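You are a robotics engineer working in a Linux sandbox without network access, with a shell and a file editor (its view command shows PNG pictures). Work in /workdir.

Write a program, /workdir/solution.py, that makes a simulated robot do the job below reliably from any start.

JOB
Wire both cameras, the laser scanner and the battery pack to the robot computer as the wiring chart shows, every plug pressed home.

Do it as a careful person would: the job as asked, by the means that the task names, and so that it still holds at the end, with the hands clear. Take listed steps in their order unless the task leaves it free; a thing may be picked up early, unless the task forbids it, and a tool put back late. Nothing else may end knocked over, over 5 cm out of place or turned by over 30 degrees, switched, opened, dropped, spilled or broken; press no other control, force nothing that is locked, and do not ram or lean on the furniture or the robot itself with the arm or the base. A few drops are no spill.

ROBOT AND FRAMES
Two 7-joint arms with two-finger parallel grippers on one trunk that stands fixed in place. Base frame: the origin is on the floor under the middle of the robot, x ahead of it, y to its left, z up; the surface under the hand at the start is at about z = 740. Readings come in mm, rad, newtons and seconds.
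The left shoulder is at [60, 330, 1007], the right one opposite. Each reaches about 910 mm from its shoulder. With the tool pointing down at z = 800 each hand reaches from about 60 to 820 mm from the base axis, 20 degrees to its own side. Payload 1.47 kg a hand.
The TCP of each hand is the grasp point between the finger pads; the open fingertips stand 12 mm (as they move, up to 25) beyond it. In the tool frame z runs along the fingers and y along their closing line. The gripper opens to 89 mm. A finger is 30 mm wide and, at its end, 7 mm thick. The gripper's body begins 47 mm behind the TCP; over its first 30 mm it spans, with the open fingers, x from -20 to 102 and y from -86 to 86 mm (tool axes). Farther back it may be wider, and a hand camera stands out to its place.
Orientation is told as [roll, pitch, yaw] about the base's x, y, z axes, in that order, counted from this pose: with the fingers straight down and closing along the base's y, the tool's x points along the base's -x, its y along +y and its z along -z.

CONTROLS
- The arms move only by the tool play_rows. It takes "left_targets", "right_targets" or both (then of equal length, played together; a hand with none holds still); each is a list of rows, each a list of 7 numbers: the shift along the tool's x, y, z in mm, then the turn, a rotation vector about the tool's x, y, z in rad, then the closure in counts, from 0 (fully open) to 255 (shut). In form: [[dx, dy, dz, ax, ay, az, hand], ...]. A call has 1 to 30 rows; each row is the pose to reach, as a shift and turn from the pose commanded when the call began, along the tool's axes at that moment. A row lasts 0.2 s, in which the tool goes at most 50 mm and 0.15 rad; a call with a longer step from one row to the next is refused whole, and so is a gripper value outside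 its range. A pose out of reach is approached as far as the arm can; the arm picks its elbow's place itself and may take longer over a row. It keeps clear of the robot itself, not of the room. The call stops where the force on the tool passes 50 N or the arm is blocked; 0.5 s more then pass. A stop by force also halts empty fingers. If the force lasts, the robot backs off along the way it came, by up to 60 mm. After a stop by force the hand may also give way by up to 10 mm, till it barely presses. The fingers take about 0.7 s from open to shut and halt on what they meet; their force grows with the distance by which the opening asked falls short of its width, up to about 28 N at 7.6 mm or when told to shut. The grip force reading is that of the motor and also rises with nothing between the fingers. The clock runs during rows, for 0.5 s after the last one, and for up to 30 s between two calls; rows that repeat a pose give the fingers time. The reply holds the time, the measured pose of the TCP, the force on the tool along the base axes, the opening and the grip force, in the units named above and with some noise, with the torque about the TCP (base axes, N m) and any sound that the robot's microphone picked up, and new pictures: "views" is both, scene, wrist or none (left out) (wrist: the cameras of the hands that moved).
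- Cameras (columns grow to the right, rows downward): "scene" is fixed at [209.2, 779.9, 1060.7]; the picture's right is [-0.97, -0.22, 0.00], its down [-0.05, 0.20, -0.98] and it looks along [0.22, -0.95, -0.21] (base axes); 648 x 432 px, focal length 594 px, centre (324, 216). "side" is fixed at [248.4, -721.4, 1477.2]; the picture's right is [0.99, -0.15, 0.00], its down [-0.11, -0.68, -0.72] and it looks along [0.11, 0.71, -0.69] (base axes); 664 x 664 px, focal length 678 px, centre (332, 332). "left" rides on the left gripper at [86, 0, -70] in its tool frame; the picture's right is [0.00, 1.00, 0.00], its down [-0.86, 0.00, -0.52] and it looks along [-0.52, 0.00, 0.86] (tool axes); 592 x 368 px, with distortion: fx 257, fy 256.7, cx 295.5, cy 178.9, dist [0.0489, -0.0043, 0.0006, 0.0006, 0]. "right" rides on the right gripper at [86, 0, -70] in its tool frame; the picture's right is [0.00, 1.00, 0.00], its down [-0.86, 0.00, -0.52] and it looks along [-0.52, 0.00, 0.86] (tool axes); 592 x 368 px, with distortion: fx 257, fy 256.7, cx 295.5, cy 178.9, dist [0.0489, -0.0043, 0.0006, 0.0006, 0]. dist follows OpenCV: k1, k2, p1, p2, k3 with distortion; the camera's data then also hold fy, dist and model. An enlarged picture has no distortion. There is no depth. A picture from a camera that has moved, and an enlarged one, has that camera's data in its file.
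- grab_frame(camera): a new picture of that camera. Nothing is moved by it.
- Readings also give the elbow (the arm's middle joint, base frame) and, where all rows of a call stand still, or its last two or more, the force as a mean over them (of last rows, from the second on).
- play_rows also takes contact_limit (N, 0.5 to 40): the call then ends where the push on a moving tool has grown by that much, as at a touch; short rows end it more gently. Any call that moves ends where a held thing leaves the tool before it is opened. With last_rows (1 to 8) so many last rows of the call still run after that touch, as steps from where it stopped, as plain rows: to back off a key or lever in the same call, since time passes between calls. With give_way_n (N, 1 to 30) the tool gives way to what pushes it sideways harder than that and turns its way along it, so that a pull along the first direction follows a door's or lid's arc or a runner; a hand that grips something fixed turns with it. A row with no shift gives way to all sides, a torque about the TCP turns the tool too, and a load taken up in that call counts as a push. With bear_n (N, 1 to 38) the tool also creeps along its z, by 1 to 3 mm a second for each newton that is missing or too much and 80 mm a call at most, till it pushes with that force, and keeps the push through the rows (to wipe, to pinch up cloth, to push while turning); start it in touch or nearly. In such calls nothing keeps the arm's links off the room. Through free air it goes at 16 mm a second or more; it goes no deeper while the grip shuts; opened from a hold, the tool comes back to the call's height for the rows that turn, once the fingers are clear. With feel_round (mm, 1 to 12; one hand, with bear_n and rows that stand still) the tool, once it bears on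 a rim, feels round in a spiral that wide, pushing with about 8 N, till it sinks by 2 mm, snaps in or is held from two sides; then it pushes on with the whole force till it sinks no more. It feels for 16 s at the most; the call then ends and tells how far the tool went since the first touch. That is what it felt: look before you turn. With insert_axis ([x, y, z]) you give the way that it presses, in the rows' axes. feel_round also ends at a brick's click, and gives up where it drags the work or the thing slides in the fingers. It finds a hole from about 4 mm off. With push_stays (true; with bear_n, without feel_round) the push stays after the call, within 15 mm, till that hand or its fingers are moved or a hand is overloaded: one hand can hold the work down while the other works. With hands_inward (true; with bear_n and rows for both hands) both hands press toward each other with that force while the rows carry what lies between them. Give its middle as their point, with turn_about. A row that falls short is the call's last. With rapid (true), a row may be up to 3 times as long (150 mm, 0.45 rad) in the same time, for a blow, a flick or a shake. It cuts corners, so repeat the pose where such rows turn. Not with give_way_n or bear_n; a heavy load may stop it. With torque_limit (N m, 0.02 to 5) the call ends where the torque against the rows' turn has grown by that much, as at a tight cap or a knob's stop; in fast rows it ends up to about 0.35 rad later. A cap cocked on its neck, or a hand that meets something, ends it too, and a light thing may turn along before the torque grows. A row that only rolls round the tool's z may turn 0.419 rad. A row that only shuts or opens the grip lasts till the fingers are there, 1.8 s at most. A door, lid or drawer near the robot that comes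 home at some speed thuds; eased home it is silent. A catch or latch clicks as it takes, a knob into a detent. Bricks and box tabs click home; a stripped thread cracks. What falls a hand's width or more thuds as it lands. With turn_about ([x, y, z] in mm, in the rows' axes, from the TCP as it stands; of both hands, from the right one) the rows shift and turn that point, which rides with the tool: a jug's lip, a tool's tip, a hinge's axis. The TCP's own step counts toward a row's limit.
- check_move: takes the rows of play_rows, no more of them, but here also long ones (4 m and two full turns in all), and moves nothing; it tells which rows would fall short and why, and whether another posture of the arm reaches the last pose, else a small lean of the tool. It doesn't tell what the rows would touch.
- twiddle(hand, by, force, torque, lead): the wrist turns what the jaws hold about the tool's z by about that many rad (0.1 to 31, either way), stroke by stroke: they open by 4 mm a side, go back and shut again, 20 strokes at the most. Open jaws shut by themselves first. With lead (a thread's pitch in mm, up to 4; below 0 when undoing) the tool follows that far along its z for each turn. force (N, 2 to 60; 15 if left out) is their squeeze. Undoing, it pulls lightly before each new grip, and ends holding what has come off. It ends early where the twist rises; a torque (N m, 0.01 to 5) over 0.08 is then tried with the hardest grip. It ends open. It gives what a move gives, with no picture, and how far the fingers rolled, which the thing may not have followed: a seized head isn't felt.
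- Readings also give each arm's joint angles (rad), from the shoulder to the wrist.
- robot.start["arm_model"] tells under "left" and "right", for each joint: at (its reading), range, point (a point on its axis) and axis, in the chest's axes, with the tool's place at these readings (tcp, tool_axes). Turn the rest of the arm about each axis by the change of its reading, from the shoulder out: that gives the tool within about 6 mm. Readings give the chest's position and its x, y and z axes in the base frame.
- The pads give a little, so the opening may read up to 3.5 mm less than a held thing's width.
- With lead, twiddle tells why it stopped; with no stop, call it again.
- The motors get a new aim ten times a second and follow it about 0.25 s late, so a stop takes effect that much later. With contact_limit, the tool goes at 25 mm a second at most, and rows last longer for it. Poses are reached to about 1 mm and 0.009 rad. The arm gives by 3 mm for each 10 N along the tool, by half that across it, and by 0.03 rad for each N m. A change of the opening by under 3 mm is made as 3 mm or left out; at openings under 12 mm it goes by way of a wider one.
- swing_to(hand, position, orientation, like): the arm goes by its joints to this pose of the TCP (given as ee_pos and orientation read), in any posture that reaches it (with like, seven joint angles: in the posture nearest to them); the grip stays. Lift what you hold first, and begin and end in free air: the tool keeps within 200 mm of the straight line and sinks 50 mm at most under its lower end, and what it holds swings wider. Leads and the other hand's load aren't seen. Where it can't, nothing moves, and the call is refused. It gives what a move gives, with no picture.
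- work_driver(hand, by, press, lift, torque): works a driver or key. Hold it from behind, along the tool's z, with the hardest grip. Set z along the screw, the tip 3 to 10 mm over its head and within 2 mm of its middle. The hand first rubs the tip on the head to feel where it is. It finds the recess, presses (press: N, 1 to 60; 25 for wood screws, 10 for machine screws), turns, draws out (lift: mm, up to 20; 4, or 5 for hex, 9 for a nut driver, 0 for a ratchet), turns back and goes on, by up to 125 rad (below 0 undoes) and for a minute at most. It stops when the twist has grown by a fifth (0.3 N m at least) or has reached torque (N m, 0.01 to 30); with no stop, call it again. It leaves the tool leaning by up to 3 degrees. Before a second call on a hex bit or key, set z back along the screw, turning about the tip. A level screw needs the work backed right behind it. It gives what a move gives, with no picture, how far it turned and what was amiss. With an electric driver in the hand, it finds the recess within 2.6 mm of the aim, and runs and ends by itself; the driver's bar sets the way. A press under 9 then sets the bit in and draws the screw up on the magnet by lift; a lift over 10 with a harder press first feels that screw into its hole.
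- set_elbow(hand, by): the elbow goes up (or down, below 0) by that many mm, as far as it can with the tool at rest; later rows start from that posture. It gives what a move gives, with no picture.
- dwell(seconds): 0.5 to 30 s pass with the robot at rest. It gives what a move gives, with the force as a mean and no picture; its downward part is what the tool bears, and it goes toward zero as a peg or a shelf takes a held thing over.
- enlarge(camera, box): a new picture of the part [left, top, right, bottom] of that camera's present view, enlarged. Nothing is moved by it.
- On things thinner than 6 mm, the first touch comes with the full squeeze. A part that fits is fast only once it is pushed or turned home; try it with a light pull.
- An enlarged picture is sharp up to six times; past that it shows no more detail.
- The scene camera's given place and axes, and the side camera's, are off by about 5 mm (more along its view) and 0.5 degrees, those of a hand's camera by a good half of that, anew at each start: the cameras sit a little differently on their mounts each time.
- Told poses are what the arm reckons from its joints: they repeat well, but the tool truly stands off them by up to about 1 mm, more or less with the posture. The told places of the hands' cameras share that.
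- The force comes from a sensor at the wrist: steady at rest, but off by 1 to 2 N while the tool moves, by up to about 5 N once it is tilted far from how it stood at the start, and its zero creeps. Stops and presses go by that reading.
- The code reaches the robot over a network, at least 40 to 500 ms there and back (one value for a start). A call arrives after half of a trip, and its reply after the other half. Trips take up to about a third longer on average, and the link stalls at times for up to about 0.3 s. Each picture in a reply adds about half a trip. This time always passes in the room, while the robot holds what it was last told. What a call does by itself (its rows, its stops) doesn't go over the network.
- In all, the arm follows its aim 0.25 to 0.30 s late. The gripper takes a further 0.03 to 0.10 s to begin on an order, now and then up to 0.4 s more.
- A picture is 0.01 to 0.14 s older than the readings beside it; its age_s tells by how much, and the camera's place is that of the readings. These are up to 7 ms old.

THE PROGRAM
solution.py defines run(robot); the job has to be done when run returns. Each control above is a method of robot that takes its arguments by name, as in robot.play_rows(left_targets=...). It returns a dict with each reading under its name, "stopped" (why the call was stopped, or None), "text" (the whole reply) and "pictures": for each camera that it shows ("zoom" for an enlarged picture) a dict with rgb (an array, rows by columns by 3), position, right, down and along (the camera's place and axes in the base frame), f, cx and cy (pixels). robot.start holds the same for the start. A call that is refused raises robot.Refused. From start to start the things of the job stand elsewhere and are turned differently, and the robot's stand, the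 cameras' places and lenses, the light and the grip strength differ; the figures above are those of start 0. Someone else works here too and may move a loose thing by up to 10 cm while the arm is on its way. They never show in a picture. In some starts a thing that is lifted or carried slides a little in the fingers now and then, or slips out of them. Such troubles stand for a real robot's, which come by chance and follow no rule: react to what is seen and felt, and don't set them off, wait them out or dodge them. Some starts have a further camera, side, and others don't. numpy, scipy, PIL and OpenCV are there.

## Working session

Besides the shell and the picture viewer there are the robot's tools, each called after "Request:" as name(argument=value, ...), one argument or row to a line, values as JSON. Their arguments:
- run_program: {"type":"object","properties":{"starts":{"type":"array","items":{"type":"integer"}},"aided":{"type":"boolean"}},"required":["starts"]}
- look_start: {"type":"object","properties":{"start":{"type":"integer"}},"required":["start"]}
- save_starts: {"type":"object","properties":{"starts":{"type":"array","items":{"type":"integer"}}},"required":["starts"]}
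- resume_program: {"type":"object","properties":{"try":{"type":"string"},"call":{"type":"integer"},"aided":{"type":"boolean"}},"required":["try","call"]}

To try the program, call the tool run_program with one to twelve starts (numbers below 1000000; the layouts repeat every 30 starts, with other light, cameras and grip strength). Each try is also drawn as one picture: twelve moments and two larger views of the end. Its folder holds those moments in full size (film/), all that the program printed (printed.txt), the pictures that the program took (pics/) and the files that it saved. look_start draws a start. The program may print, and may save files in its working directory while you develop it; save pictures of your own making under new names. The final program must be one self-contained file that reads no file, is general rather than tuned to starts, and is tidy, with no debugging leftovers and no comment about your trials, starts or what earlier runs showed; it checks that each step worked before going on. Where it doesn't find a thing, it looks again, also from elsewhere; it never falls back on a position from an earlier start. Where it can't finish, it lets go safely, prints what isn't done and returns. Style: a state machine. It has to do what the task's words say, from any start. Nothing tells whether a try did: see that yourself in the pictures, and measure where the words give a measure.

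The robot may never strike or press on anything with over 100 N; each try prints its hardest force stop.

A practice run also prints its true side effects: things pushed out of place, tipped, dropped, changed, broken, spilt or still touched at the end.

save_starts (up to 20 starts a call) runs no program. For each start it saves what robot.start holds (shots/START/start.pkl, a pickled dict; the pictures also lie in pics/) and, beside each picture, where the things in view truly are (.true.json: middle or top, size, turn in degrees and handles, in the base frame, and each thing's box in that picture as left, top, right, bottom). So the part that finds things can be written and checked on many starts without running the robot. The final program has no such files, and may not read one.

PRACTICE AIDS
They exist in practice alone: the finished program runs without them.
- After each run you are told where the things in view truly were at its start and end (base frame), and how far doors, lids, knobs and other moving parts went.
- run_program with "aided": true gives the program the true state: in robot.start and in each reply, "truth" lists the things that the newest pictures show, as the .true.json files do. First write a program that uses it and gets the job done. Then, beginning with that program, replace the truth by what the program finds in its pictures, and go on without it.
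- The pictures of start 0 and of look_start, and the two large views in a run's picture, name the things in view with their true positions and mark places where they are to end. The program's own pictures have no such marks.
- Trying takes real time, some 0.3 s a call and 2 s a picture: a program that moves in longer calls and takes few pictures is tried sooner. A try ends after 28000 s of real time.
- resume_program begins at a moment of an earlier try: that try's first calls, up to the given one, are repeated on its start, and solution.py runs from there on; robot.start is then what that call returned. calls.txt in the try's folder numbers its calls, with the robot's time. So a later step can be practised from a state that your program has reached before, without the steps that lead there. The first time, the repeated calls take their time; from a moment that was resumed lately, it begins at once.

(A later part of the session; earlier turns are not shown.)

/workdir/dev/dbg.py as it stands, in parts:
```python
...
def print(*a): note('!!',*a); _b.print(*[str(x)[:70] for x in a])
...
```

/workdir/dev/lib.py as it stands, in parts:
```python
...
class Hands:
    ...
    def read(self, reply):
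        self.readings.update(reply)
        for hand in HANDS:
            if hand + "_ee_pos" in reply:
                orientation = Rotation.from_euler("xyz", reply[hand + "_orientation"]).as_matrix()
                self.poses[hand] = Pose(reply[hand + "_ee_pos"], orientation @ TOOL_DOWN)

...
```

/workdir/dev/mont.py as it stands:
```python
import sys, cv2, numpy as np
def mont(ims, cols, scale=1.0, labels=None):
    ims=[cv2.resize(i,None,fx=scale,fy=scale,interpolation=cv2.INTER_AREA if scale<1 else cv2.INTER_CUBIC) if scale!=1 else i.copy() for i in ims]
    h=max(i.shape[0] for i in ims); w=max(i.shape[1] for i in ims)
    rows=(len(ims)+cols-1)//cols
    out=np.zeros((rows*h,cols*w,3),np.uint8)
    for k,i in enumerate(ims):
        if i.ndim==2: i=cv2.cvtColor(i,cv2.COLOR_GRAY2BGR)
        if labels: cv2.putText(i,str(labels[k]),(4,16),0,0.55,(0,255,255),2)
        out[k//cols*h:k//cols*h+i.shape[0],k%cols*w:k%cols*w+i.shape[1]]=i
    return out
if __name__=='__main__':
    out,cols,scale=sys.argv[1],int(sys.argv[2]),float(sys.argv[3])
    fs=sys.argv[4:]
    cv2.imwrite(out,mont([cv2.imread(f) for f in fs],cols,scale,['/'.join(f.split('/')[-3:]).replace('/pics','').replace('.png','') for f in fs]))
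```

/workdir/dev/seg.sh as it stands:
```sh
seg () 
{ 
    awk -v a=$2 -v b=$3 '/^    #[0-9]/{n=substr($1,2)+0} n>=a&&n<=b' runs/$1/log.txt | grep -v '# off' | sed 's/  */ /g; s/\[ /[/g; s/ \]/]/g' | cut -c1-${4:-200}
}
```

View /workdir/runs/013_start2/film.png

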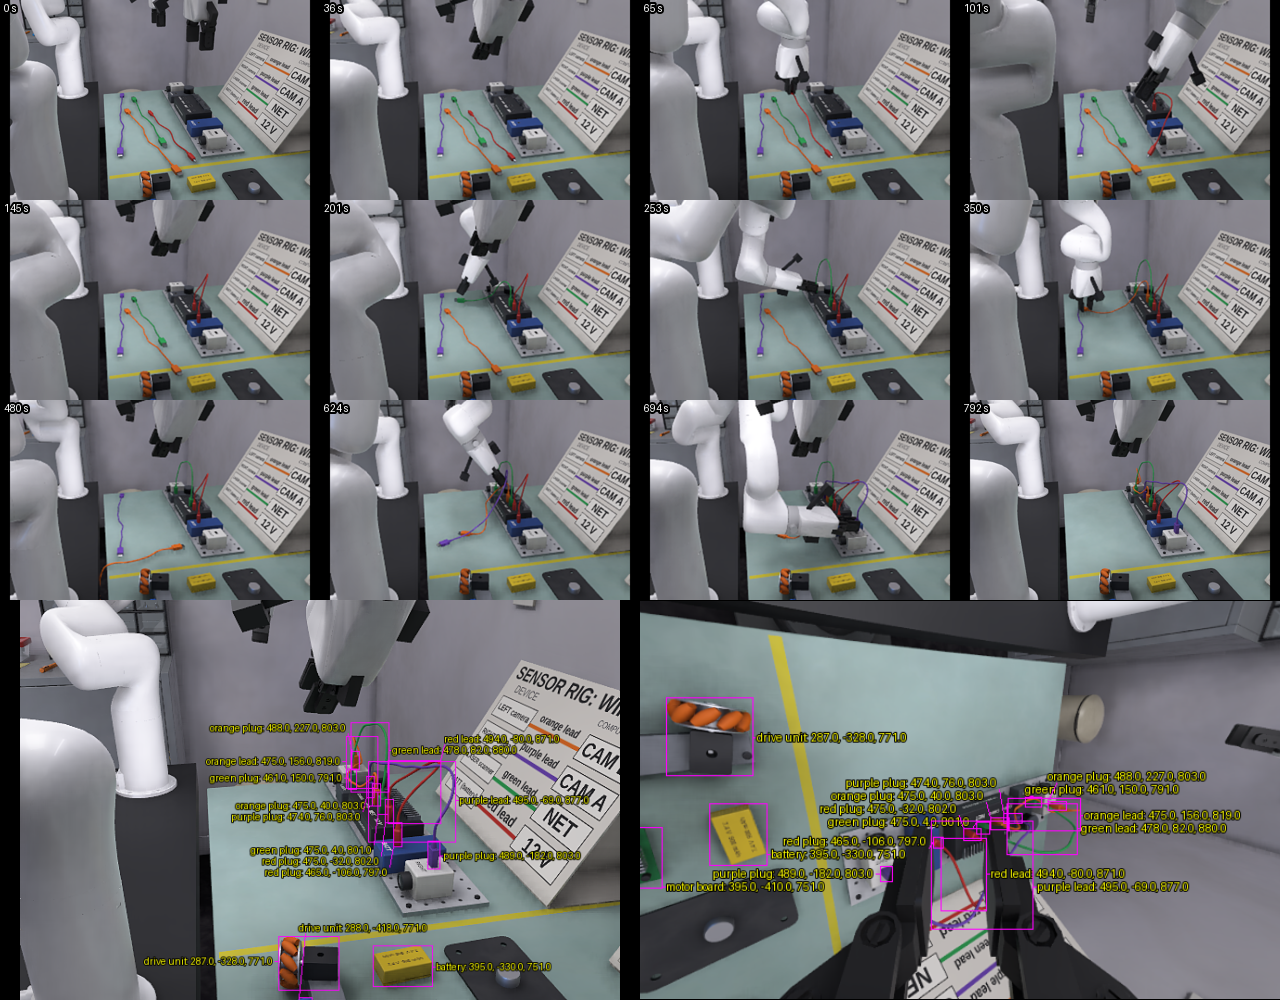

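```bash
cd /workdir && . dev/seg.sh; seg 013_start3 44 72 170 | sed 's/ q\[[^]]*\]//'; seg 013_start7 0 33 200 | grep -v '^ #'; cd runs; python ../dev/mont.py ../dev/out/a.png 3 0.7 013_start3/d007* 013_start3/d028* 013_start3/d029* 013_start2/d023* 013_start2/d069* 013_start3/d042* 013_start7/d001* 013_start7/d002* 013_start7/d032*
```

```text
 #45 play_ l t71 p[378.3 -188. 788.2] F[-0.6 0.6 -0.4] M[-11. -9. 7.] gap24.9 
 #46 play_ l t73 p[378. -188. 773.6] F[-0.3 0.3 -0.8] M[-11. -5. 3.] gap24.9 
 #47 play_ l t75 p[378.3 -188. 773.7] F[-0.4 0.3 -0.7] M[-9. -7. 5.] gap16.8 
 #48 play_ l t78 p[378.6 -187.4 849.9] F[-0.6 -0.1 -1.] M[-7. -8. 7.] gap16.8 
 held p[-7.8 0.1 31.9] lean44.9 yaw-0.2 roll-1.4 gap 16.8 [0.92] true-est[-0.5 -0.2 0.2] d006
 #50 swing l t80 p[302.5 -151. 814.1] F[-0.2 0.1 -0.9] M[-4. -5. 2.] gap17.1 
 #51 swing l t82 p[402. -94.7 869.9] F[0. -0.3 -0.5] M[6. -9. 6.] gap17.1 
 #52 play_ l t84 p[447.1 -95.2 864.8] F[-0.1 -0.2 -0.2] M[5. -6. 5.] gap17.1 
 sockets 1 origin [474.9 -78. 0.9] NET[0.1 0.2 0.2]
 entry head0 away [-1. 0.] cost0.0
 #54 play_ l t86 p[446.9 -95.6 849.3] F[-0.1 -0.3 -0.2] M[6. -6. 6.] gap17.1 
 held p[-8. -0.1 32.2] lean44.9 yaw-0.6 roll-0.3 gap 17.1 [0.78] true-est[-1.3 0.3 0.4] d007
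 #56 play_ l t88 p[446.8 -96. 843.3] F[-0.3 -0.2 0.] M[5. -7. 4.] gap17.1 
 #57 play_ l t90 p[447. -95.5 835.5] F[-0.2 0. -0.2] M[4. -8. 2.] gap17.1 
 #58 play_ l t92 p[446.7 -96.1 830.2] F[-0.5 -0.7 0.7] M[6. -7. 6.] gap17.1 
 #59 play_ l t94 p[446.5 -96. 828.9] F[-0.7 0.9 3.9] M[8. -9. 6.] gap17.1 
 #60 play_ l t95 p[446.8 -96.1 827.7] F[-2.9 1.4 5.9] M[14. -17. 11.] gap17.1 
 #61 play_ l t97 p[446.7 -96.1 825.] F[-1.1 0.2 4.9] M[14. -14. 12.] gap17.1 
 #62 play_ l t98 p[446.5 -96. 824.5] F[-0.9 0.1 7.6] M[9. -23. 9.] gap17.1 
 #63 play_ l t100 p[446.1 -96.1 823.7] F[-0.5 0.3 10.4] M[8. -32. 6.] gap17.1 
 #64 play_ l t102 p[446. -96.3 823.3] F[-1.8 1.5 14.1] M[12. -40. 9.] gap16.8 
 #65 play_ l t103 p[445.9 -96. 823.1] F[0. -0.9 15.7] M[10. -49. 11.] gap16.8 
 #66 play_ l t105 p[445.7 -96.1 822.6] F[0.3 -0.6 18.7] M[8. -58. 8.] gap16.8 
 #67 play_ l t106 p[445.6 -96.1 821.2] F[-0.1 0.6 21.3] M[9. -55. 9.] gap16.8 
 #68 play_ l t108 p[445.4 -96.1 818.8] F[1.1 -0.4 21.2] M[6. -61. 5.] gap16.8 
 #69 play_ l t109 p[445.1 -96. 816.7] F[1.1 -1.4 21.6] M[4. -55. 1.] gap16.8 
 #70 play_ l t111 p[445.1 -96. 816.4] F[-1.5 1.8 26.2] M[8. -50. 1.] gap16.8 
 #71 play_ l t112 p[445.3 -96. 816.5] F[0.1 -0.6 1.2] M[8. 0. 6.] gap16.8 
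 held p[-12.3 0. 28.1] lean45.2 yaw-0.0 roll1.0 gap 16.8 [0.53] true-est[-0.2 0.1 0.3] d008
 press 1 release at [-0.4 -0.2 2.5] 2.7@1 3.9@4 5.1@6 7.8@5 8.2@8 8.8@11 9.1@14 9.2@16 9.5@19 10.8@22 13.2@21 15.3@22 15.6@26 end [0. 0.7] [1.3 -1.8]
 sockets 7 origin [625.7 23.7 0.1] [0.1 -0.1 0.8] [0. 0. 0.]
 sockets 7 origin [624.2 23.1 -0.2] [0. -0.8 1.1] [0.8 0.8 -1.3]
 sockets 4 origin [625. 22.1 -0.2] [-0.1 -1. 3.3] [0.4 1.3 -2.]
 sockets 4 origin [625.2 21.9 -0.6] [-0.1 -1. 3.4] [0.2 2.4 -0.1]
 plug red p[-100.3 226. 745.5] d[-5 100 -6] roll-2 [0.96, 0.36] true-est[0.1 0.1 1.1] d001
 plug red p[-78.8 -63.6 746.3] d[-29 -1 96] roll18 [0.92, 0.41] true-est[0.6 -1.4 0.3] d003
#33 TASK red BATT left y226 plan8.3 grasp0.7 (-1, 80) p[-4.3 0. 23.6] lean-80.0 yaw0.0 roll0.0 cpu2.0
```

View /workdir/dev/out/a.png

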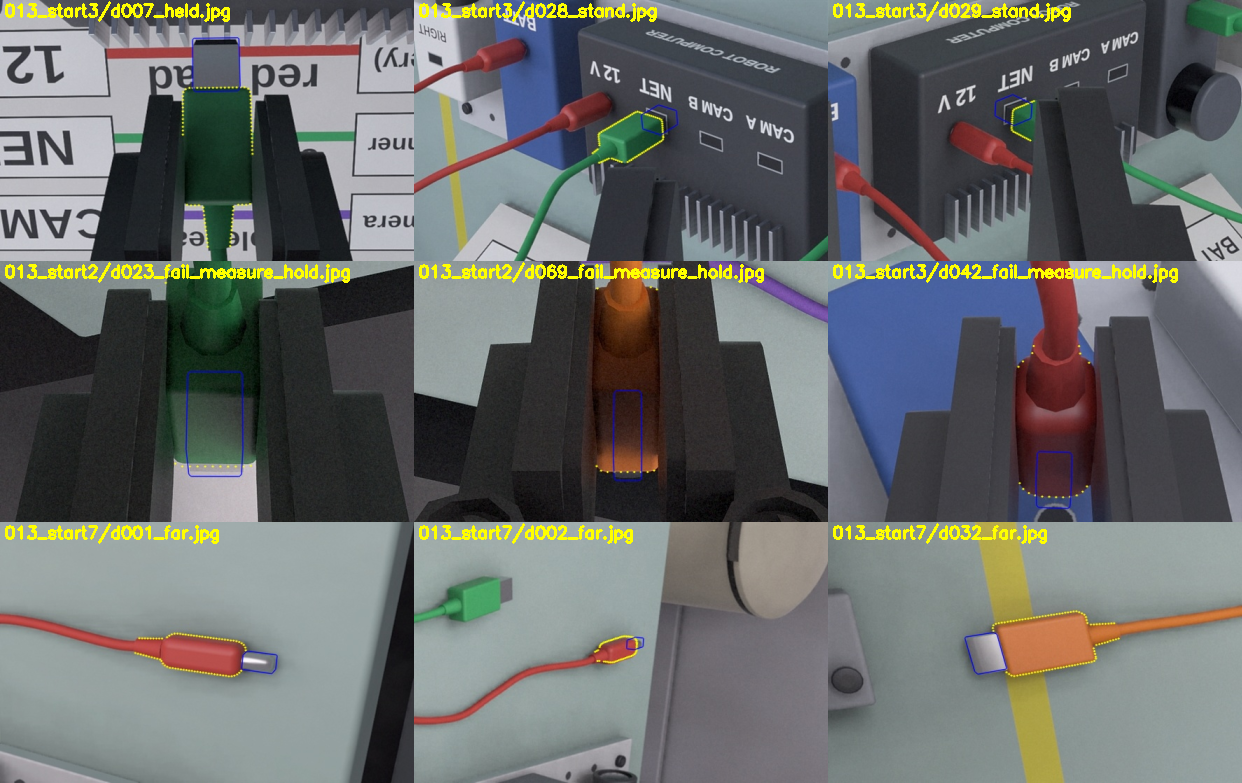

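```bash
cd /workdir && cat > dev/q1.py <<'EOF'
import re,sys,glob,numpy as np
np.set_printoptions(precision=2,suppress=True,linewidth=200)
V=lambda s:np.array([float(x) for x in s.split()])
rows={}
for f in sorted(glob.glob(f'/workdir/runs/{sys.argv[1]}_start*/log.txt')):
    L=open(f).read().split('\n'); calls=[]; style=None; out=[]
    for i,l in enumerate(L):
        m=re.match(r' close .*cost([\d.]+) \((.*?)\) p\[(.*?)\].*true-est\[(.*?)\]',l)
        if m: style=m[2]; out.append(f'\n{f[-16:-8]} ({style}) c{m[1]} {V(m[3])[[0,2]]}')
        m=re.match(r' held p\[(.*?)\] lean(\S+) .* \[(\S+)\] true-est\[(.*?)\]',l)
        if m: out.append(f'| {V(m[1])[[0,2]]} {m[2]} s{m[3]} e{V(m[4])}')
        m=re.match(r' entry .*away \[(.*?)\]',l)
        if m: away=np.array([*V(m[1]),0])
        m=re.match(r'    #\d+ play_ (\w).* F\[(.*?)\] M',l)
        if m:
            o=re.match(r'    # off \[(.*?)\]',L[i+1]); 
            if o: calls.append((m[1],V(m[2]),V(o[1]),'snap' in l))
        if l.startswith(' press') and '@' in l and 'press 0' not in l:
            n=l.count('@'); C=calls[-n-1:]
            if 'SNAP' in l or 'back_out' in l:
              M=np.array([away,np.cross([0,0,1],away),[0,0,1]]).T
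              for h,F,o,sn in C[1:]:
                if not sn: rows.setdefault((style,h),[]).append([*((F-C[0][1])@M),*(o@M)])
    if len(sys.argv)>2: print(re.sub(r' +',' ',' '.join(out)).replace('[ ','[').replace(' ]',']'))
for k,r in sorted(rows.items()):
    r=np.array(r); C=np.linalg.lstsq(r[:,:3],r[:,3:],rcond=None)[0]; print(k,len(r),'away',C[:,0],'across',C[:,1],'up',C[:,2],'res',(r[:,3:]-r[:,:3]@C).std(0))
EOF
python dev/q1.py 013 v | cut -c1-170; grep -h -B1 'TASK' runs/013_start*/log.txt >/dev/null; for s in 2 3 4 7; do grep -h 'swing . .* 106[0-9]\.[0-9]\] q' runs/013_start$s/log.txt | sed 's/.*swing \(.\).*q\(\[[^]]*\]\).*/\1 \2/' | sort | uniq -c | sort -rn | head -5; done
```

```text
3_start2 (-1, 80) c0.7 [-4.3 23.6] | [-3.8 23.4] -80.5 s0.97 e[0.2 0.2 -0.1] | [-3.4 23.1] -81.0 s0.91 e[0.4 -0.6 -0.8] 
3_start2 (-1, 72) c0.1 [-4.6 21.7] | [-5. 21.6] -72.4 s0.98 e[0.6 0.7 1.2] | [-4.8 21.4] -72.8 s0.94 e[-0.8 0.4 1.] 
3_start2 (1, 45) c1.9 [-4.6 28.6] | [-4.8 29.9] 45.0 s0.86 e[-0.2 -0.1 1.] | [-4.9 30.1] 45.1 s0.85 e[-1. 0.3 0.6] 
3_start2 (-1, 62) c2.5 [-1.3 27.] 
3_start2 (-1, 72) c0.0 [-4. 22.9] | [-3.3 23.2] -71.5 s0.99 e[-0.5 0. -0.2] | [-3.2 23.1] -71.9 s0.98 e[0.3 0.7 -1.1] 
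3_start2 (-1, 80) c0.7 [-3.9 24.4] | [-3.9 24.9] -79.9 s0.82 e[0.5 0.7 0.3] | [-3.8 24.7] -80.2 s0.93 e[0.2 0.1 0.3] 
3_start2 (-1, 80) c3.3 [-3.5 26.6] | [-8.4 27.] -78.9 s0.8 e[-0.6 2.6 -2.1] | [-9. 27.6] -79.3 s0.89 e[1.4 0.6 -2.5] 
3_start2 (-1, 80) c0.7 [-3.9 24.4] | [-3.9 24.9] -79.3 s0.98 e[0.1 -0.8 0.5] 
3_start2 (-1, 80) c1.2 [-4. 23.6] | [-3.3 23.8] -79.6 s0.96 e[0.5 0.4 -0.2] 
3_start2 (1, 35) c3.5 [-8.6 27.7] | [-8.9 28.2] 35.2 s0.76 e[-0.1 -0.1 0.2] | [-9. 28.3] 35.1 s0.82 e[-0.8 0. 0.4] 
3_start2 (-1, 72) c1.5 [-5.2 19.1] 
3_start2 (1, 35) c3.5 [-8.6 27.7] | [-8.4 28.2] 35.0 s0.94 e[-0.3 0.5 0.1] | [-8.6 28.4] 34.9 s0.87 e[-0.3 0.2 0.3] 
3_start2 (-1, 80) c0.7 [-3.9 24.4] | [-4.2 24.6] -79.7 s0.96 e[0.3 0.1 0.2] | [-4.2 24.5] -79.8 s1.0 e[0.4 -0.4 0.3] 
3_start2 (1, 55) c5.7 [-1.9 29.5] | [-2. 29.6] 54.8 s0.95 e[0.6 0.3 0.6] | [-2.2 29.6] 54.7 s0.9 e[-0.8 0.4 0.4]

3_start3 (1, 45) c8.9 [-7.8 31.8] | [-7.8 31.9] 44.9 s0.92 e[-0.5 -0.2 0.2] | [-8. 32.2] 44.9 s0.78 e[-1.3 0.3 0.4] | [-12.3 28.1] 45.2 s0.53 e[-0.2 0.1 0.3] 
3_start3 (-1, 80) c0.7 [-4.3 23.6] | [-3.6 23.2] -80.7 s0.96 e[0.5 -0.5 -0.4] | [-3.3 22.9] -81.3 s0.94 e[0.1 0.1 0.2] 
3_start3 (-1, 72) c0.0 [-4.6 21.7] | [-4.4 21.8] -72.8 s0.98 e[-0.7 -0.1 0.] | [-4.1 21.6] -73.3 s0.99 e[0.4 -0.4 -1.1] 
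3_start3 (-1, 72) c0.0 [-4.5 21.5] | [-4.7 21.4] -72.0 s0.99 e[0.1 -0.1 0.2] | [-4.4 21.2] -72.5 s0.98 e[-0.1 -0.4 0.1] 
3_start3 (-1, 72) c0.1 [-4.6 21.7] | [-4.3 22.2] -71.8 s0.0 e[-0.5 -0.4 0.5] 
3_start3 (-1, 72) c0.1 [-4.6 21.7] | [-4.3 22.1] -71.6 s0.96 e[-0.3 -0.1 -0.1] | [-3.6 21.7] -72.8 s0.83 e[-0.1 -0.4 -1.5] 
3_start3 (-1, 80) c0.7 [-3.9 24.4] | [-3.8 24.5] -79.8 s0.97 e[-0.9 -0.4 0.3] | [-5.8 23.6] -81.2 s0.97 e[0.4 0.1 -1.4] 
3_start3 (-1, 80) c0.7 [-3.9 24.4] | [-3.8 24.1] -79.9 s0.95 e[0.5 -0.1 0.2] | [-3.7 24.1] -80.0 s0.96 e[-1. 0.3 -0.4] 
3_start3 (-1, 80) c0.7 [-3.9 24.4] | [-3.6 24.2] -80.0 s1.0 e[-0.2 -0.3 0.4] | [-2.8 23.5] -82.4 s0.97 e[1.3 -0.3 -0.8] 
3_start3 (-1, 72) c0.0 [-3.7 23.8] | [-4.1 24.] -71.3 s0.99 e[-0.5 0.5 0.5] | [-3.9 23.9] -71.7 s0.93 e[-0.7 0.9 0.2] | [-3.8 23.9] -71.8 s0.92 e[-0.5 0.3 -0.2] | [-3.8 2

3_start4 (-1, 80) c0.7 [-4.3 23.6] | [-4.3 24.] -80.2 s0.89 e[0.1 -0.1 0.5] | [-4. 23.8] -80.8 s0.89 e[0.4 -0. 0.6] 
3_start4 (-1, 72) c2.3 [-3.7 24.6] | [-4.1 25.4] -72.6 s0.76 e[0.4 -0.9 1.5] | [-4.2 25.5] -73.1 s0.69 e[-0.8 0.3 1.5] 
3_start4 (1, 35) c1.9 [-7.8 27.1] | [-8.6 27.5] 35.3 s0.65 e[-0.4 1. 0.5] | [-9. 27.5] 35.4 s0.7 e[-1.7 0.5 -0.1] 
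3_start4 (-1, 72) c0.5 [-3.8 23.6] | [-3.3 23.3] -73.9 s0.96 e[0.3 -0. 0.2] | [-3.1 23.2] -75.0 s0.96 e[-1.4 -0.5 -0.3] 
3_start4 (-1, 80) c0.7 [-3.9 24.4] | [-3.4 24.7] -79.4 s0.98 e[-0.6 0.1 0.7] | [-3.2 24.7] -79.9 s0.96 e[-0.3 -0.3 0.1] 
3_start4 (-1, 80) c0.7 [-3.9 24.4] | [-4.1 24.2] -79.5 s0.93 e[0.4 -0.2 0.] | [-4. 24.] -79.6 s0.93 e[0. 0.1 0.4] 
3_start4 (-1, 80) c0.7 [-3.9 24.4] | [-4.4 24.7] -79.1 s0.95 e[-0.4 -0.2 -0.] | [-4.5 24.9] -79.0 s0.99 e[0.5 -0.6 0.3]

3_start7 (-1, 80) c0.7 [-4.3 23.6] | [-3.5 23.7] -80.5 s0.91 e[-0.6 -0.1 -0.4] | [-3.4 23.1] -81.6 s0.73 e[1.3 0. -0.7] 
3_start7 (-1, 80) c8.6 [-3.9 25.8] | [-3.6 25.5] -80.8 s0.82 e[0.2 -0.4 -0.1] 
3_start7 (-1, 80) c0.7 [-4.3 23.6] | [-3.4 23.] -80.6 s0.92 e[0.7 0.2 -0.2] | [-3. 23.] -80.8 s0.94 e[1.3 0.1 -1.4] 
3_start7 (1, 45) c1.1 [-3.5 27.6] | [-4.3 28.2] 44.6 s0.67 e[-0.7 0.4 0.1] | [-4.6 28.6] 44.8 s0.69 e[-0.3 0.5 -0.6] 
3_start7 (1, 55) c3.5 [-1.3 28.7] | [-1.4 28.8] 55.5 s0.9 e[-0.5 0.7 1.2] | [-1.9 28.9] 55.5 s0.62 e[-1. 0.6 0.1] 
3_start7 (-1, 80) c0.7 [-3.9 24.4] | [-4. 24.6] -79.6 s0.99 e[0. 0.3 0.3] | [-3.9 24.5] -80.1 s0.96 e[-0.8 -0.1 0.1] 
3_start7 (-1, 80) c0.7 [-3.9 24.4] | [-2.9 23.7] -80.9 s0.95 e[-1.3 -0.1 -1.1] | [-2.6 23.8] -81.1 s0.99 e[0.7 -0.3 -0.4] 
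3_start7 (-1, 80) c0.7 [-3.9 24.4] | [-3.8 24.4] -79.8 s0.99 e[-0.9 -0.2 0.4] | [-3.4 23.8] -81.6 s0.93 e[0.7 0.3 -0.9] | [-3.2 23.6] -82.8 s0.98 e[0.6 0.2 -0.4] 
3_start7 (-1, 80) c0.7 [-3.9 24.4] | [-3.7 24.6] -79.4 s0.95 e[-0.3 -0.3 0.6] | [-3.6 24.6] -79.4 s0.98 e[0.6 0.1 0.2] 
3_start7 (1, 55) c1.2 [0.7 25.8] | [-0.1 25.] 55.3 s0.53 e[-0.4 0.3 1.2] 
3_start7 (1, 55) c0.7 [0.7 25.8] | [-0.5 25.4] 55.3 s0.6 e[-0.7 0.2 1.] 
3_start7 (-1, 62) c1.1 [-2.4 24.8]
('-1, 72', 'l') 52 away [ 0.52  0.01 -0.19] across [-0.13  0.46  0.21] up [-0.2   0.17  0.64] res [0.6  0.74 0.63]
('-1, 72', 'r') 28 away [ 0.79 -0.13 -0.14] across [ 0.2   0.14 -0.2 ] up [-0.85  0.43  0.63] res [0.32 0.37 0.75]
('-1, 80', 'l') 66 away [ 0.39 -0.26 -0.2 ] across [-0.01  0.26  0.15] up [-0.36  0.18  0.76] res [0.66 0.58 0.82]
('-1, 80', 'r') 99 away [ 0.48 -0.01 -0.2 ] across [-0.02  0.28 -0.17] up [-0.4   0.14  0.75] res [0.62 0.4  1.11]
('1, 35', 'l') 12 away [ 0.35 -0.74 -0.11] across [0.24 0.84 0.11] up [-0.22  0.57  0.56] res [0.72 0.43 0.28]
('1, 35', 'r') 7 away [ 0.73 -0.05 -0.18] across [-0.11  0.44 -0.25] up [-0.35 -0.42  0.75] res [0.16 0.17 0.36]
('1, 45', 'l') 7 away [ 0.56 -0.39 -0.2 ] across [0.01 0.46 0.18] up [-0.05  0.65  0.59] res [0.44 0.19 0.4 ]
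('1, 45', 'r') 15 away [ 0.51  0.05 -0.12] across [-0.14  0.74 -0.23] up [-0.13 -0.89  0.84] res [0.44 0.28 0.51]
('1, 55', 'r') 30 away [ 0.72  0.06 -0.22] across [-0.11  0.18 -0.14] up [-0.34  0.04  0.76] res [0.43 0.3  0.61]
      5 r [ 1.  -1.1 -0.9  2.4 -0.   1.5 -2.8]
      4 r [-0.3 -0.5  0.   2.3  0.6  1.8  2.8]
      4 l [ 1.  -1.1 -0.9  2.3 -0.1  1.6 -2.8]
      1 r [-0.6 -0.6  0.2  2.3  0.6  1.8  2.7]
      1 r [ 2.2  0.6 -2.7  2.3  0.7  1.9  2.5]
      5 l [-0.5 -0.6  0.3  2.4  0.7  1.8  2.8]
      4 r [ 0.2 -0.5 -0.6  2.2  0.3  1.8  2.8]
      3 l [ 1.  -1.  -0.8  2.5  0.1  1.4 -2.8]
      2 r [-0.7 -0.4  0.1  2.2  0.5  1.9  2.5]
      2 l [ 1.1 -1.  -0.8  2.5  0.   1.4 -2.7]
     11 l [ 0.5  0.1 -0.9  1.8  0.6  1.8  2.6]
      3 r [-1.6 -0.4  1.3  1.9  0.9  1.8  2.7]
      3 r [ 1.8  0.2 -2.   1.9  0.8  1.7  2.8]
      2 r [ 1.6 -0.8 -1.3  2.  -0.1  1.3 -2.8]
      2 l [ 1.6 -1.1 -1.3  1.8 -0.3  1.7 -2.8]
      3 r [ 1.6 -0.9 -1.3  1.9 -0.2  1.5 -2.8]
      2 r [-0.6 -0.   0.4  1.9  0.6  1.7  2.8]
      2 r [ 1.6 -0.9 -1.3  1.9 -0.2  1.4 -2.8]
      2 l [ 1.6 -1.  -1.3  1.9 -0.3  1.6 -2.8]
      1 r [-0.5 -0.   0.3  1.9  0.6  1.7  2.8]
```

```bash
cd /workdir && ls runs/013_start3/pics | head -30 | tr '\n' ' '; ls runs/013_start3/pics | wc -l
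```

```text
000_left.json 000_left.png 000_right.json 000_right.png 000_scene.json 000_scene.png 000_side.json 000_side.png 007_zoom.json 007_zoom.png 010_zoom.json 010_zoom.png 016_zoom.json 016_zoom.png 018_zoom.json 018_zoom.png 019_zoom.json 019_zoom.png 031_zoom.json 031_zoom.png 032_zoom.json 032_zoom.png 040_zoom.json 040_zoom.png 042_zoom.json 042_zoom.png 043_zoom.json 043_zoom.png 044_zoom.json 044_zoom.png 264
```

```bash
cd /workdir/runs && python ../dev/mont.py ../dev/out/a.png 2 1.0 013_start3/pics/031_zoom.png 013_start3/pics/032_zoom.png $(ls 013_start4/pics/2[34]?_zoom.png | head -2) $(ls 013_start4/pics/24[3-9]_zoom.png | head -2); ls 013_start4/pics/2[345]?_zoom.png | tr '\n' ' '
```

```text
013_start4/pics/230_zoom.png 013_start4/pics/235_zoom.png 013_start4/pics/241_zoom.png 013_start4/pics/246_zoom.png 013_start4/pics/248_zoom.png 
```

View /workdir/dev/out/a.png

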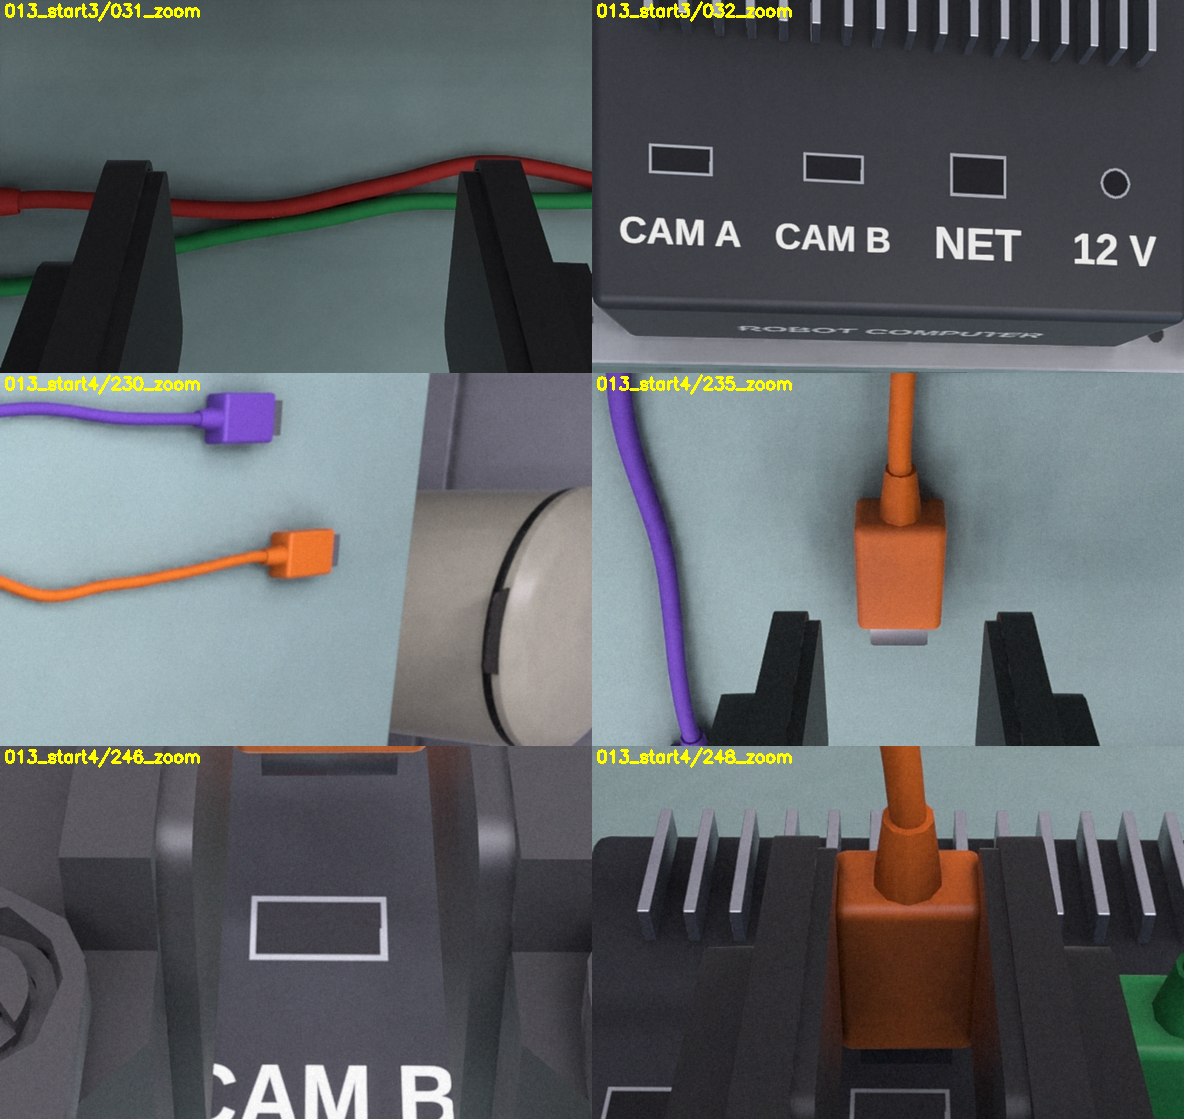

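```bash
cd /workdir && wc -l src/*.py && cat src/a_head.py src/b_geom.py src/c_arm.py
```

```text
   19 src/a_head.py
  114 src/b_geom.py
  131 src/c_arm.py
   42 src/d_hand.py
  158 src/e_rig.py
  327 src/f_plug.py
  345 src/g_plan.py
  114 src/h_hands.py
  451 src/j_job.py
 1701 total
"""Wire the sensor rig: two cameras, the laser scanner and the battery pack to the computer.

The plugs lie on the bench and the sockets face up.  Each plug is therefore taken
with a leaning hand, turned nose down, lined up with its socket in the hand
camera's picture and pressed home.  Lengths are in mm, angles in rad.
"""
import functools
import itertools
import re
from collections import Counter
from dataclasses import dataclass, replace

import cv2
import numpy as np
from scipy.optimize import least_squares
from scipy.spatial.transform import Rotation

cv2.setNumThreads(1)

# ---------------------------------------------------------------- geometry

EX, EY, EZ = np.eye(3)
HANDS = ("left", "right")
SIDE = {"left": 1.0, "right": -1.0}
TOOL_DOWN = np.diag([-1.0, 1.0, -1.0])


def unit(v):
    v = np.asarray(v, float)
    return v / np.linalg.norm(v, axis=-1, keepdims=True)


def turn(vector):
    return Rotation.from_rotvec(vector).as_matrix()


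def turn_vector(matrix):
    return Rotation.from_matrix(matrix).as_rotvec()


def angle_between(a, b):
    """Angle between two orientations."""
    trace = np.einsum("...ij,...ij->...", a, b)
    return np.arccos(np.clip((trace - 1) / 2, -1, 1))


class Pose:
    """A place p and an orientation R, whose columns are the axes."""

    def __init__(self, p, R):
        self.p, self.R = np.array(p, float), np.array(R, float)

    def __mul__(self, other):
        return Pose(self.p + self.R @ other.p, self.R @ other.R)

    def inverse(self):
        return Pose(-self.R.T @ self.p, self.R.T)

    def apply(self, points):
        return np.asarray(points, float) @ self.R.T + self.p

    def shifted(self, by):
        return Pose(self.p + by, self.R)

    def nudged(self, step):
        """Shifted by step[:3] and turned by step[3:6], both in its own axes."""
        return self * Pose(step[:3], turn(step[3:6]))

    def toward(self, other, share):
        swing = turn_vector(self.R.T @ other.R)
        return Pose(self.p + share * (other.p - self.p), self.R @ turn(share * swing))


class View:
    """A picture together with its camera (x right, y down, z along the view)."""

    def __init__(self, picture, mount_error=None):
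        self.rgb = np.ascontiguousarray(picture["rgb"][:, :, :3])
        u, _, vt = np.linalg.svd(np.stack([picture[k] for k in ("right", "down", "along")], 1))
        self.camera = Pose(picture["position"], u @ vt)
        if mount_error is not None:
            self.camera = self.camera * mount_error
        self.f = np.array([picture["f"], picture.get("fy", picture["f"])], float)
        self.centre = np.array([picture["cx"], picture["cy"]], float) - 0.5
        self.dist = np.array(picture.get("dist", np.zeros(5)), float)
        self.size = np.array(self.rgb.shape[1::-1])
        self.colours = {}
        self.covers = []  # outlines of what stands in front of the plugs

    def project(self, points):
        local = (np.asarray(points, float) - self.camera.p) @ self.camera.R
        flat = local[..., :2] / np.maximum(local[..., 2:], 1e-3)
        if self.dist.any():
            r2 = np.minimum((flat ** 2).sum(-1, keepdims=True), 4.0)
            flat = flat * (1 + self.dist[0] * r2 + self.dist[1] * r2 ** 2)
        return self.centre + self.f * flat

    def rays(self, pixels):
        bent = (np.asarray(pixels, float) - self.centre) / self.f
        flat = bent
        for _ in range(5 if self.dist.any() else 0):
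            r2 = (flat ** 2).sum(-1, keepdims=True)
            flat = bent / (1 + self.dist[0] * r2 + self.dist[1] * r2 ** 2)
        return unit(np.concatenate([flat, np.ones_like(flat[..., :1])], -1)) @ self.camera.R.T

    def on_level(self, pixels, z):
        rays = self.rays(pixels)
        return self.camera.p + rays * (z - self.camera.p[2]) / np.minimum(rays[..., 2:], -1e-3)

    def scale(self, point):
        """Pixels to the mm at that point."""
        return self.f[0] / ((point - self.camera.p) @ self.camera.R[:, 2])

    def shows(self, pixels, margin=0):
        return ((pixels >= margin) & (pixels <= self.size - 1 - margin)).all(-1)


def sample(image, pixels):
    """Values of an image at fractional pixels; zero outside of it."""
    pixels = np.clip(np.asarray(pixels, np.float32), -9, 9000)
    flat = pixels.reshape(-1, 2)
    count = len(flat)
    grid = np.zeros((-(-count // 1024) * 1024, 2), np.float32)
    grid[:count] = flat
    values = cv2.remap(image, grid.reshape(-1, 1024, 2), None, cv2.INTER_LINEAR)
    return values.reshape(-1, *image.shape[2:])[:count].reshape(pixels.shape[:-1] + image.shape[2:])


def level_grid(xs, ys, z):
    x, y = np.meshgrid(xs, ys, indexing="ij")
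    return np.stack([x, y, np.full(x.shape, float(z))], -1)


# ---------------------------------------------------------------- arms

WORST_STRAIN = 20.0


def short(value, wanted, span):
    """A cost for falling short of what is wanted."""
    return (np.clip(wanted - value, 0, None) / span) ** 2


def cross_matrix(a):
    return np.array([[0, -a[2], a[1]], [a[2], 0, -a[0]], [-a[1], a[0], 0]])


class Arm:
    """Kinematics of one arm, for many postures (rows of q) at once."""

    def __init__(self, start, hand):
        model = start["arm_model"][hand]
        chest = Pose(start["chest position"], np.array(start["chest axes"]).T)
        self.side = SIDE[hand]
        self.zero = np.array(model["at"])
        self.low, self.high = np.array(model["range"]).T
        self.points = chest.apply(model["point"])
        self.axes = unit(np.array(model["axis"]) @ chest.R.T)
        self.tool = chest * Pose(model["tcp"], np.array(model["tool_axes"]).T)
        self.cross = [cross_matrix(a) for a in self.axes]
        rng = np.random.default_rng(0)
        self.seeds = rng.uniform([-0.4, 0.1, -0.9, 1.4, -2.0, -1.1, -2.9],
                                 [1.6, 0.9, 0.9, 2.6, 2.0, 1.7, 2.9], (40, 7))

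    def forward(self, q):
        """Tool places, tool orientations, joint points and joint axes."""
        R, shift = np.tile(np.eye(3), (len(q), 1, 1)), np.zeros((len(q), 3))
        points, axes = [], []
        for i, K in enumerate(self.cross):
            points.append(R @ self.points[i] + shift)
            axes.append(R @ self.axes[i])
            angle = (q[:, i] - self.zero[i])[:, None, None]
            R = R @ (np.eye(3) + np.sin(angle) * K + (1 - np.cos(angle)) * (K @ K))
            shift = points[-1] - R @ self.points[i]
        return R @ self.tool.p + shift, R @ self.tool.R, np.stack(points, 1), np.stack(axes, 1)

    @staticmethod
    def jacobian(p, points, axes):
        return np.concatenate([np.cross(axes, p[:, None] - points) / 300, axes], 2).transpose(0, 2, 1)

    def solve(self, p, R, seeds, rounds=24, shy=0.7):
        """Postures near the seeds that reach the poses, and which of them do.

        With shy at 0 the joints move as little as they can, as they do in play_rows.
        """
        q = np.array(seeds, float)
        for k in range(rounds + 1):
            at, now, points, axes = self.forward(q)
            error = np.concatenate([(p - at) / 300, turn_vector(R @ now.transpose(0, 2, 1))], 1)
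            if k == rounds:
                return q, np.linalg.norm(error, axis=1) < 0.005
            J = self.jacobian(at, points, axes)
            spare = np.clip(self.low + 0.3 - q, 0, None) - np.clip(q - self.high + 0.3, 0, None)
            spare *= shy * (k < rounds - 4)
            rest = error - np.einsum("nij,nj->ni", J, spare)
            gain = np.linalg.solve(J @ J.transpose(0, 2, 1) + 1e-3 * np.eye(6), rest[..., None])
            step = spare + (J.transpose(0, 2, 1) @ gain)[..., 0]
            step *= np.minimum(1, 0.5 / (np.abs(step).max(1, keepdims=True) + 1e-9))
            q = np.clip(q + step, self.low, self.high)

    def balls(self, q):
        """Balls that cover the arm: centres (posture, ball, 3) and radii."""
        p, R, points, _ = self.forward(q)
        shoulder, elbow, wrist, flange = (points[:, i] for i in (1, 3, 5, 6))
        head = flange - 90 * R[:, :, 2]
        chain = [(shoulder + s * (elbow - shoulder), 75) for s in (0, 0.33, 0.66, 1)]
        chain += [(elbow + s * (wrist - elbow), 70) for s in (0.25, 0.5, 0.75, 1)]
        chain += [(head, 55), (flange, 50), (p - 85 * R[:, :, 2], 60), (p - 15 * R[:, :, 2], 45),
                  (p + R @ HAND_CAMERA.p, 28)]
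        return np.stack([c for c, _ in chain], 1), np.array([r for _, r in chain], float)

    def strain(self, q, ground, others, nimble=True):
        """How awkward each posture is; from about 10 on it is not to be used."""
        p, _, points, axes = self.forward(q)
        centres, radii = self.balls(q)
        margin = np.minimum(q - self.low, self.high - q)
        cost = short(margin, 0.3, 0.085).sum(1)
        elbow = points[:, 3]
        cost += short(elbow[:, 2], 1190, 45) + short(self.side * elbow[:, 1], 170, 65)
        cost += short(-q[:, 3], -2.65, 0.09) + short(q[:, 3], 1.0, 0.22) + short(q[:, 5], -0.9, 0.15)
        if nimble:
            cost += short(np.linalg.svd(self.jacobian(p, points, axes), compute_uv=False)[:, -1], 0.28, 0.075)
        trunk = np.linalg.norm(centres[:, 6:, :2] - self.points[0, :2], axis=2) - radii[6:] - 60
        trunk = np.hypot(np.maximum(trunk, 0), np.clip(centres[:, 6:, 2] - self.points[0, 2] - 70, 0, None))
        cost += short(trunk.min(1), 40, 10)
        forearm = np.linalg.norm(centres[:, 5:8] - centres[:, -1:], axis=2).min(1) - 95
        cost += short(forearm, 30, 10)
        apart = np.linalg.norm(centres[:, :, None] - others[0], axis=3) - radii[:, None] - others[1]
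        cost += short(apart.min((1, 2)), 60, 17)
        undersides = centres[:, 4:10, None] + radii[4:10, None, None] * np.array([[0, 0, -1], [0.8, 0, -0.6]])
        return cost + short(ground.headroom(undersides).min((1, 2)), 30, 7)

    def postures(self, R, paths, ground, others, near):
        """Postures from which rows can lead the tool along a path.

        Each path is a row of places, passed with its orientation in R.  Returns, for
        every posture found, the number of its path, the joints at the path's first and
        last place, and the worst strain on the way.
        """
        seeds = np.vstack([near, self.seeds])
        which = np.repeat(np.arange(len(paths)), len(seeds))
        first, reached = self.solve(paths[which, 0], R[which], np.tile(seeds, (len(paths), 1)))
        cost = np.where(reached, self.strain(first, ground, others), np.inf)
        last = first
        for leg in range(1, paths.shape[1]):
            for share in (0.25, 0.5, 0.75, 1):
                which, first, last, cost = (v[cost < WORST_STRAIN] for v in (which, first, last, cost))
                if not len(which):
                    break
                place = (1 - share) * paths[which, leg - 1] + share * paths[which, leg]
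                last, reached = self.solve(place, R[which], last, 2, 0)
                cost = np.where(reached, np.maximum(cost, self.strain(last, ground, others)), np.inf)
        return [v[cost < WORST_STRAIN] for v in (which, first, last, cost)]

    def swings(self, start, goal):
        """Rows of postures to swing through: with the joints turning evenly, and near the straight line."""
        shares = np.linspace(0, 1, int(np.abs(goal - start).max() / 0.8) + 2)[:, None]
        even = start + shares * (goal - start)
        if len(even) == 2:
            return [even]
        p, R, _, _ = self.forward(even)
        straight = self.solve((p[0] + shares * (p[-1] - p[0]))[1:-1], R[1:-1], even[1:-1], 12)[0]
        return [even, np.vstack([start, straight, goal])]
```

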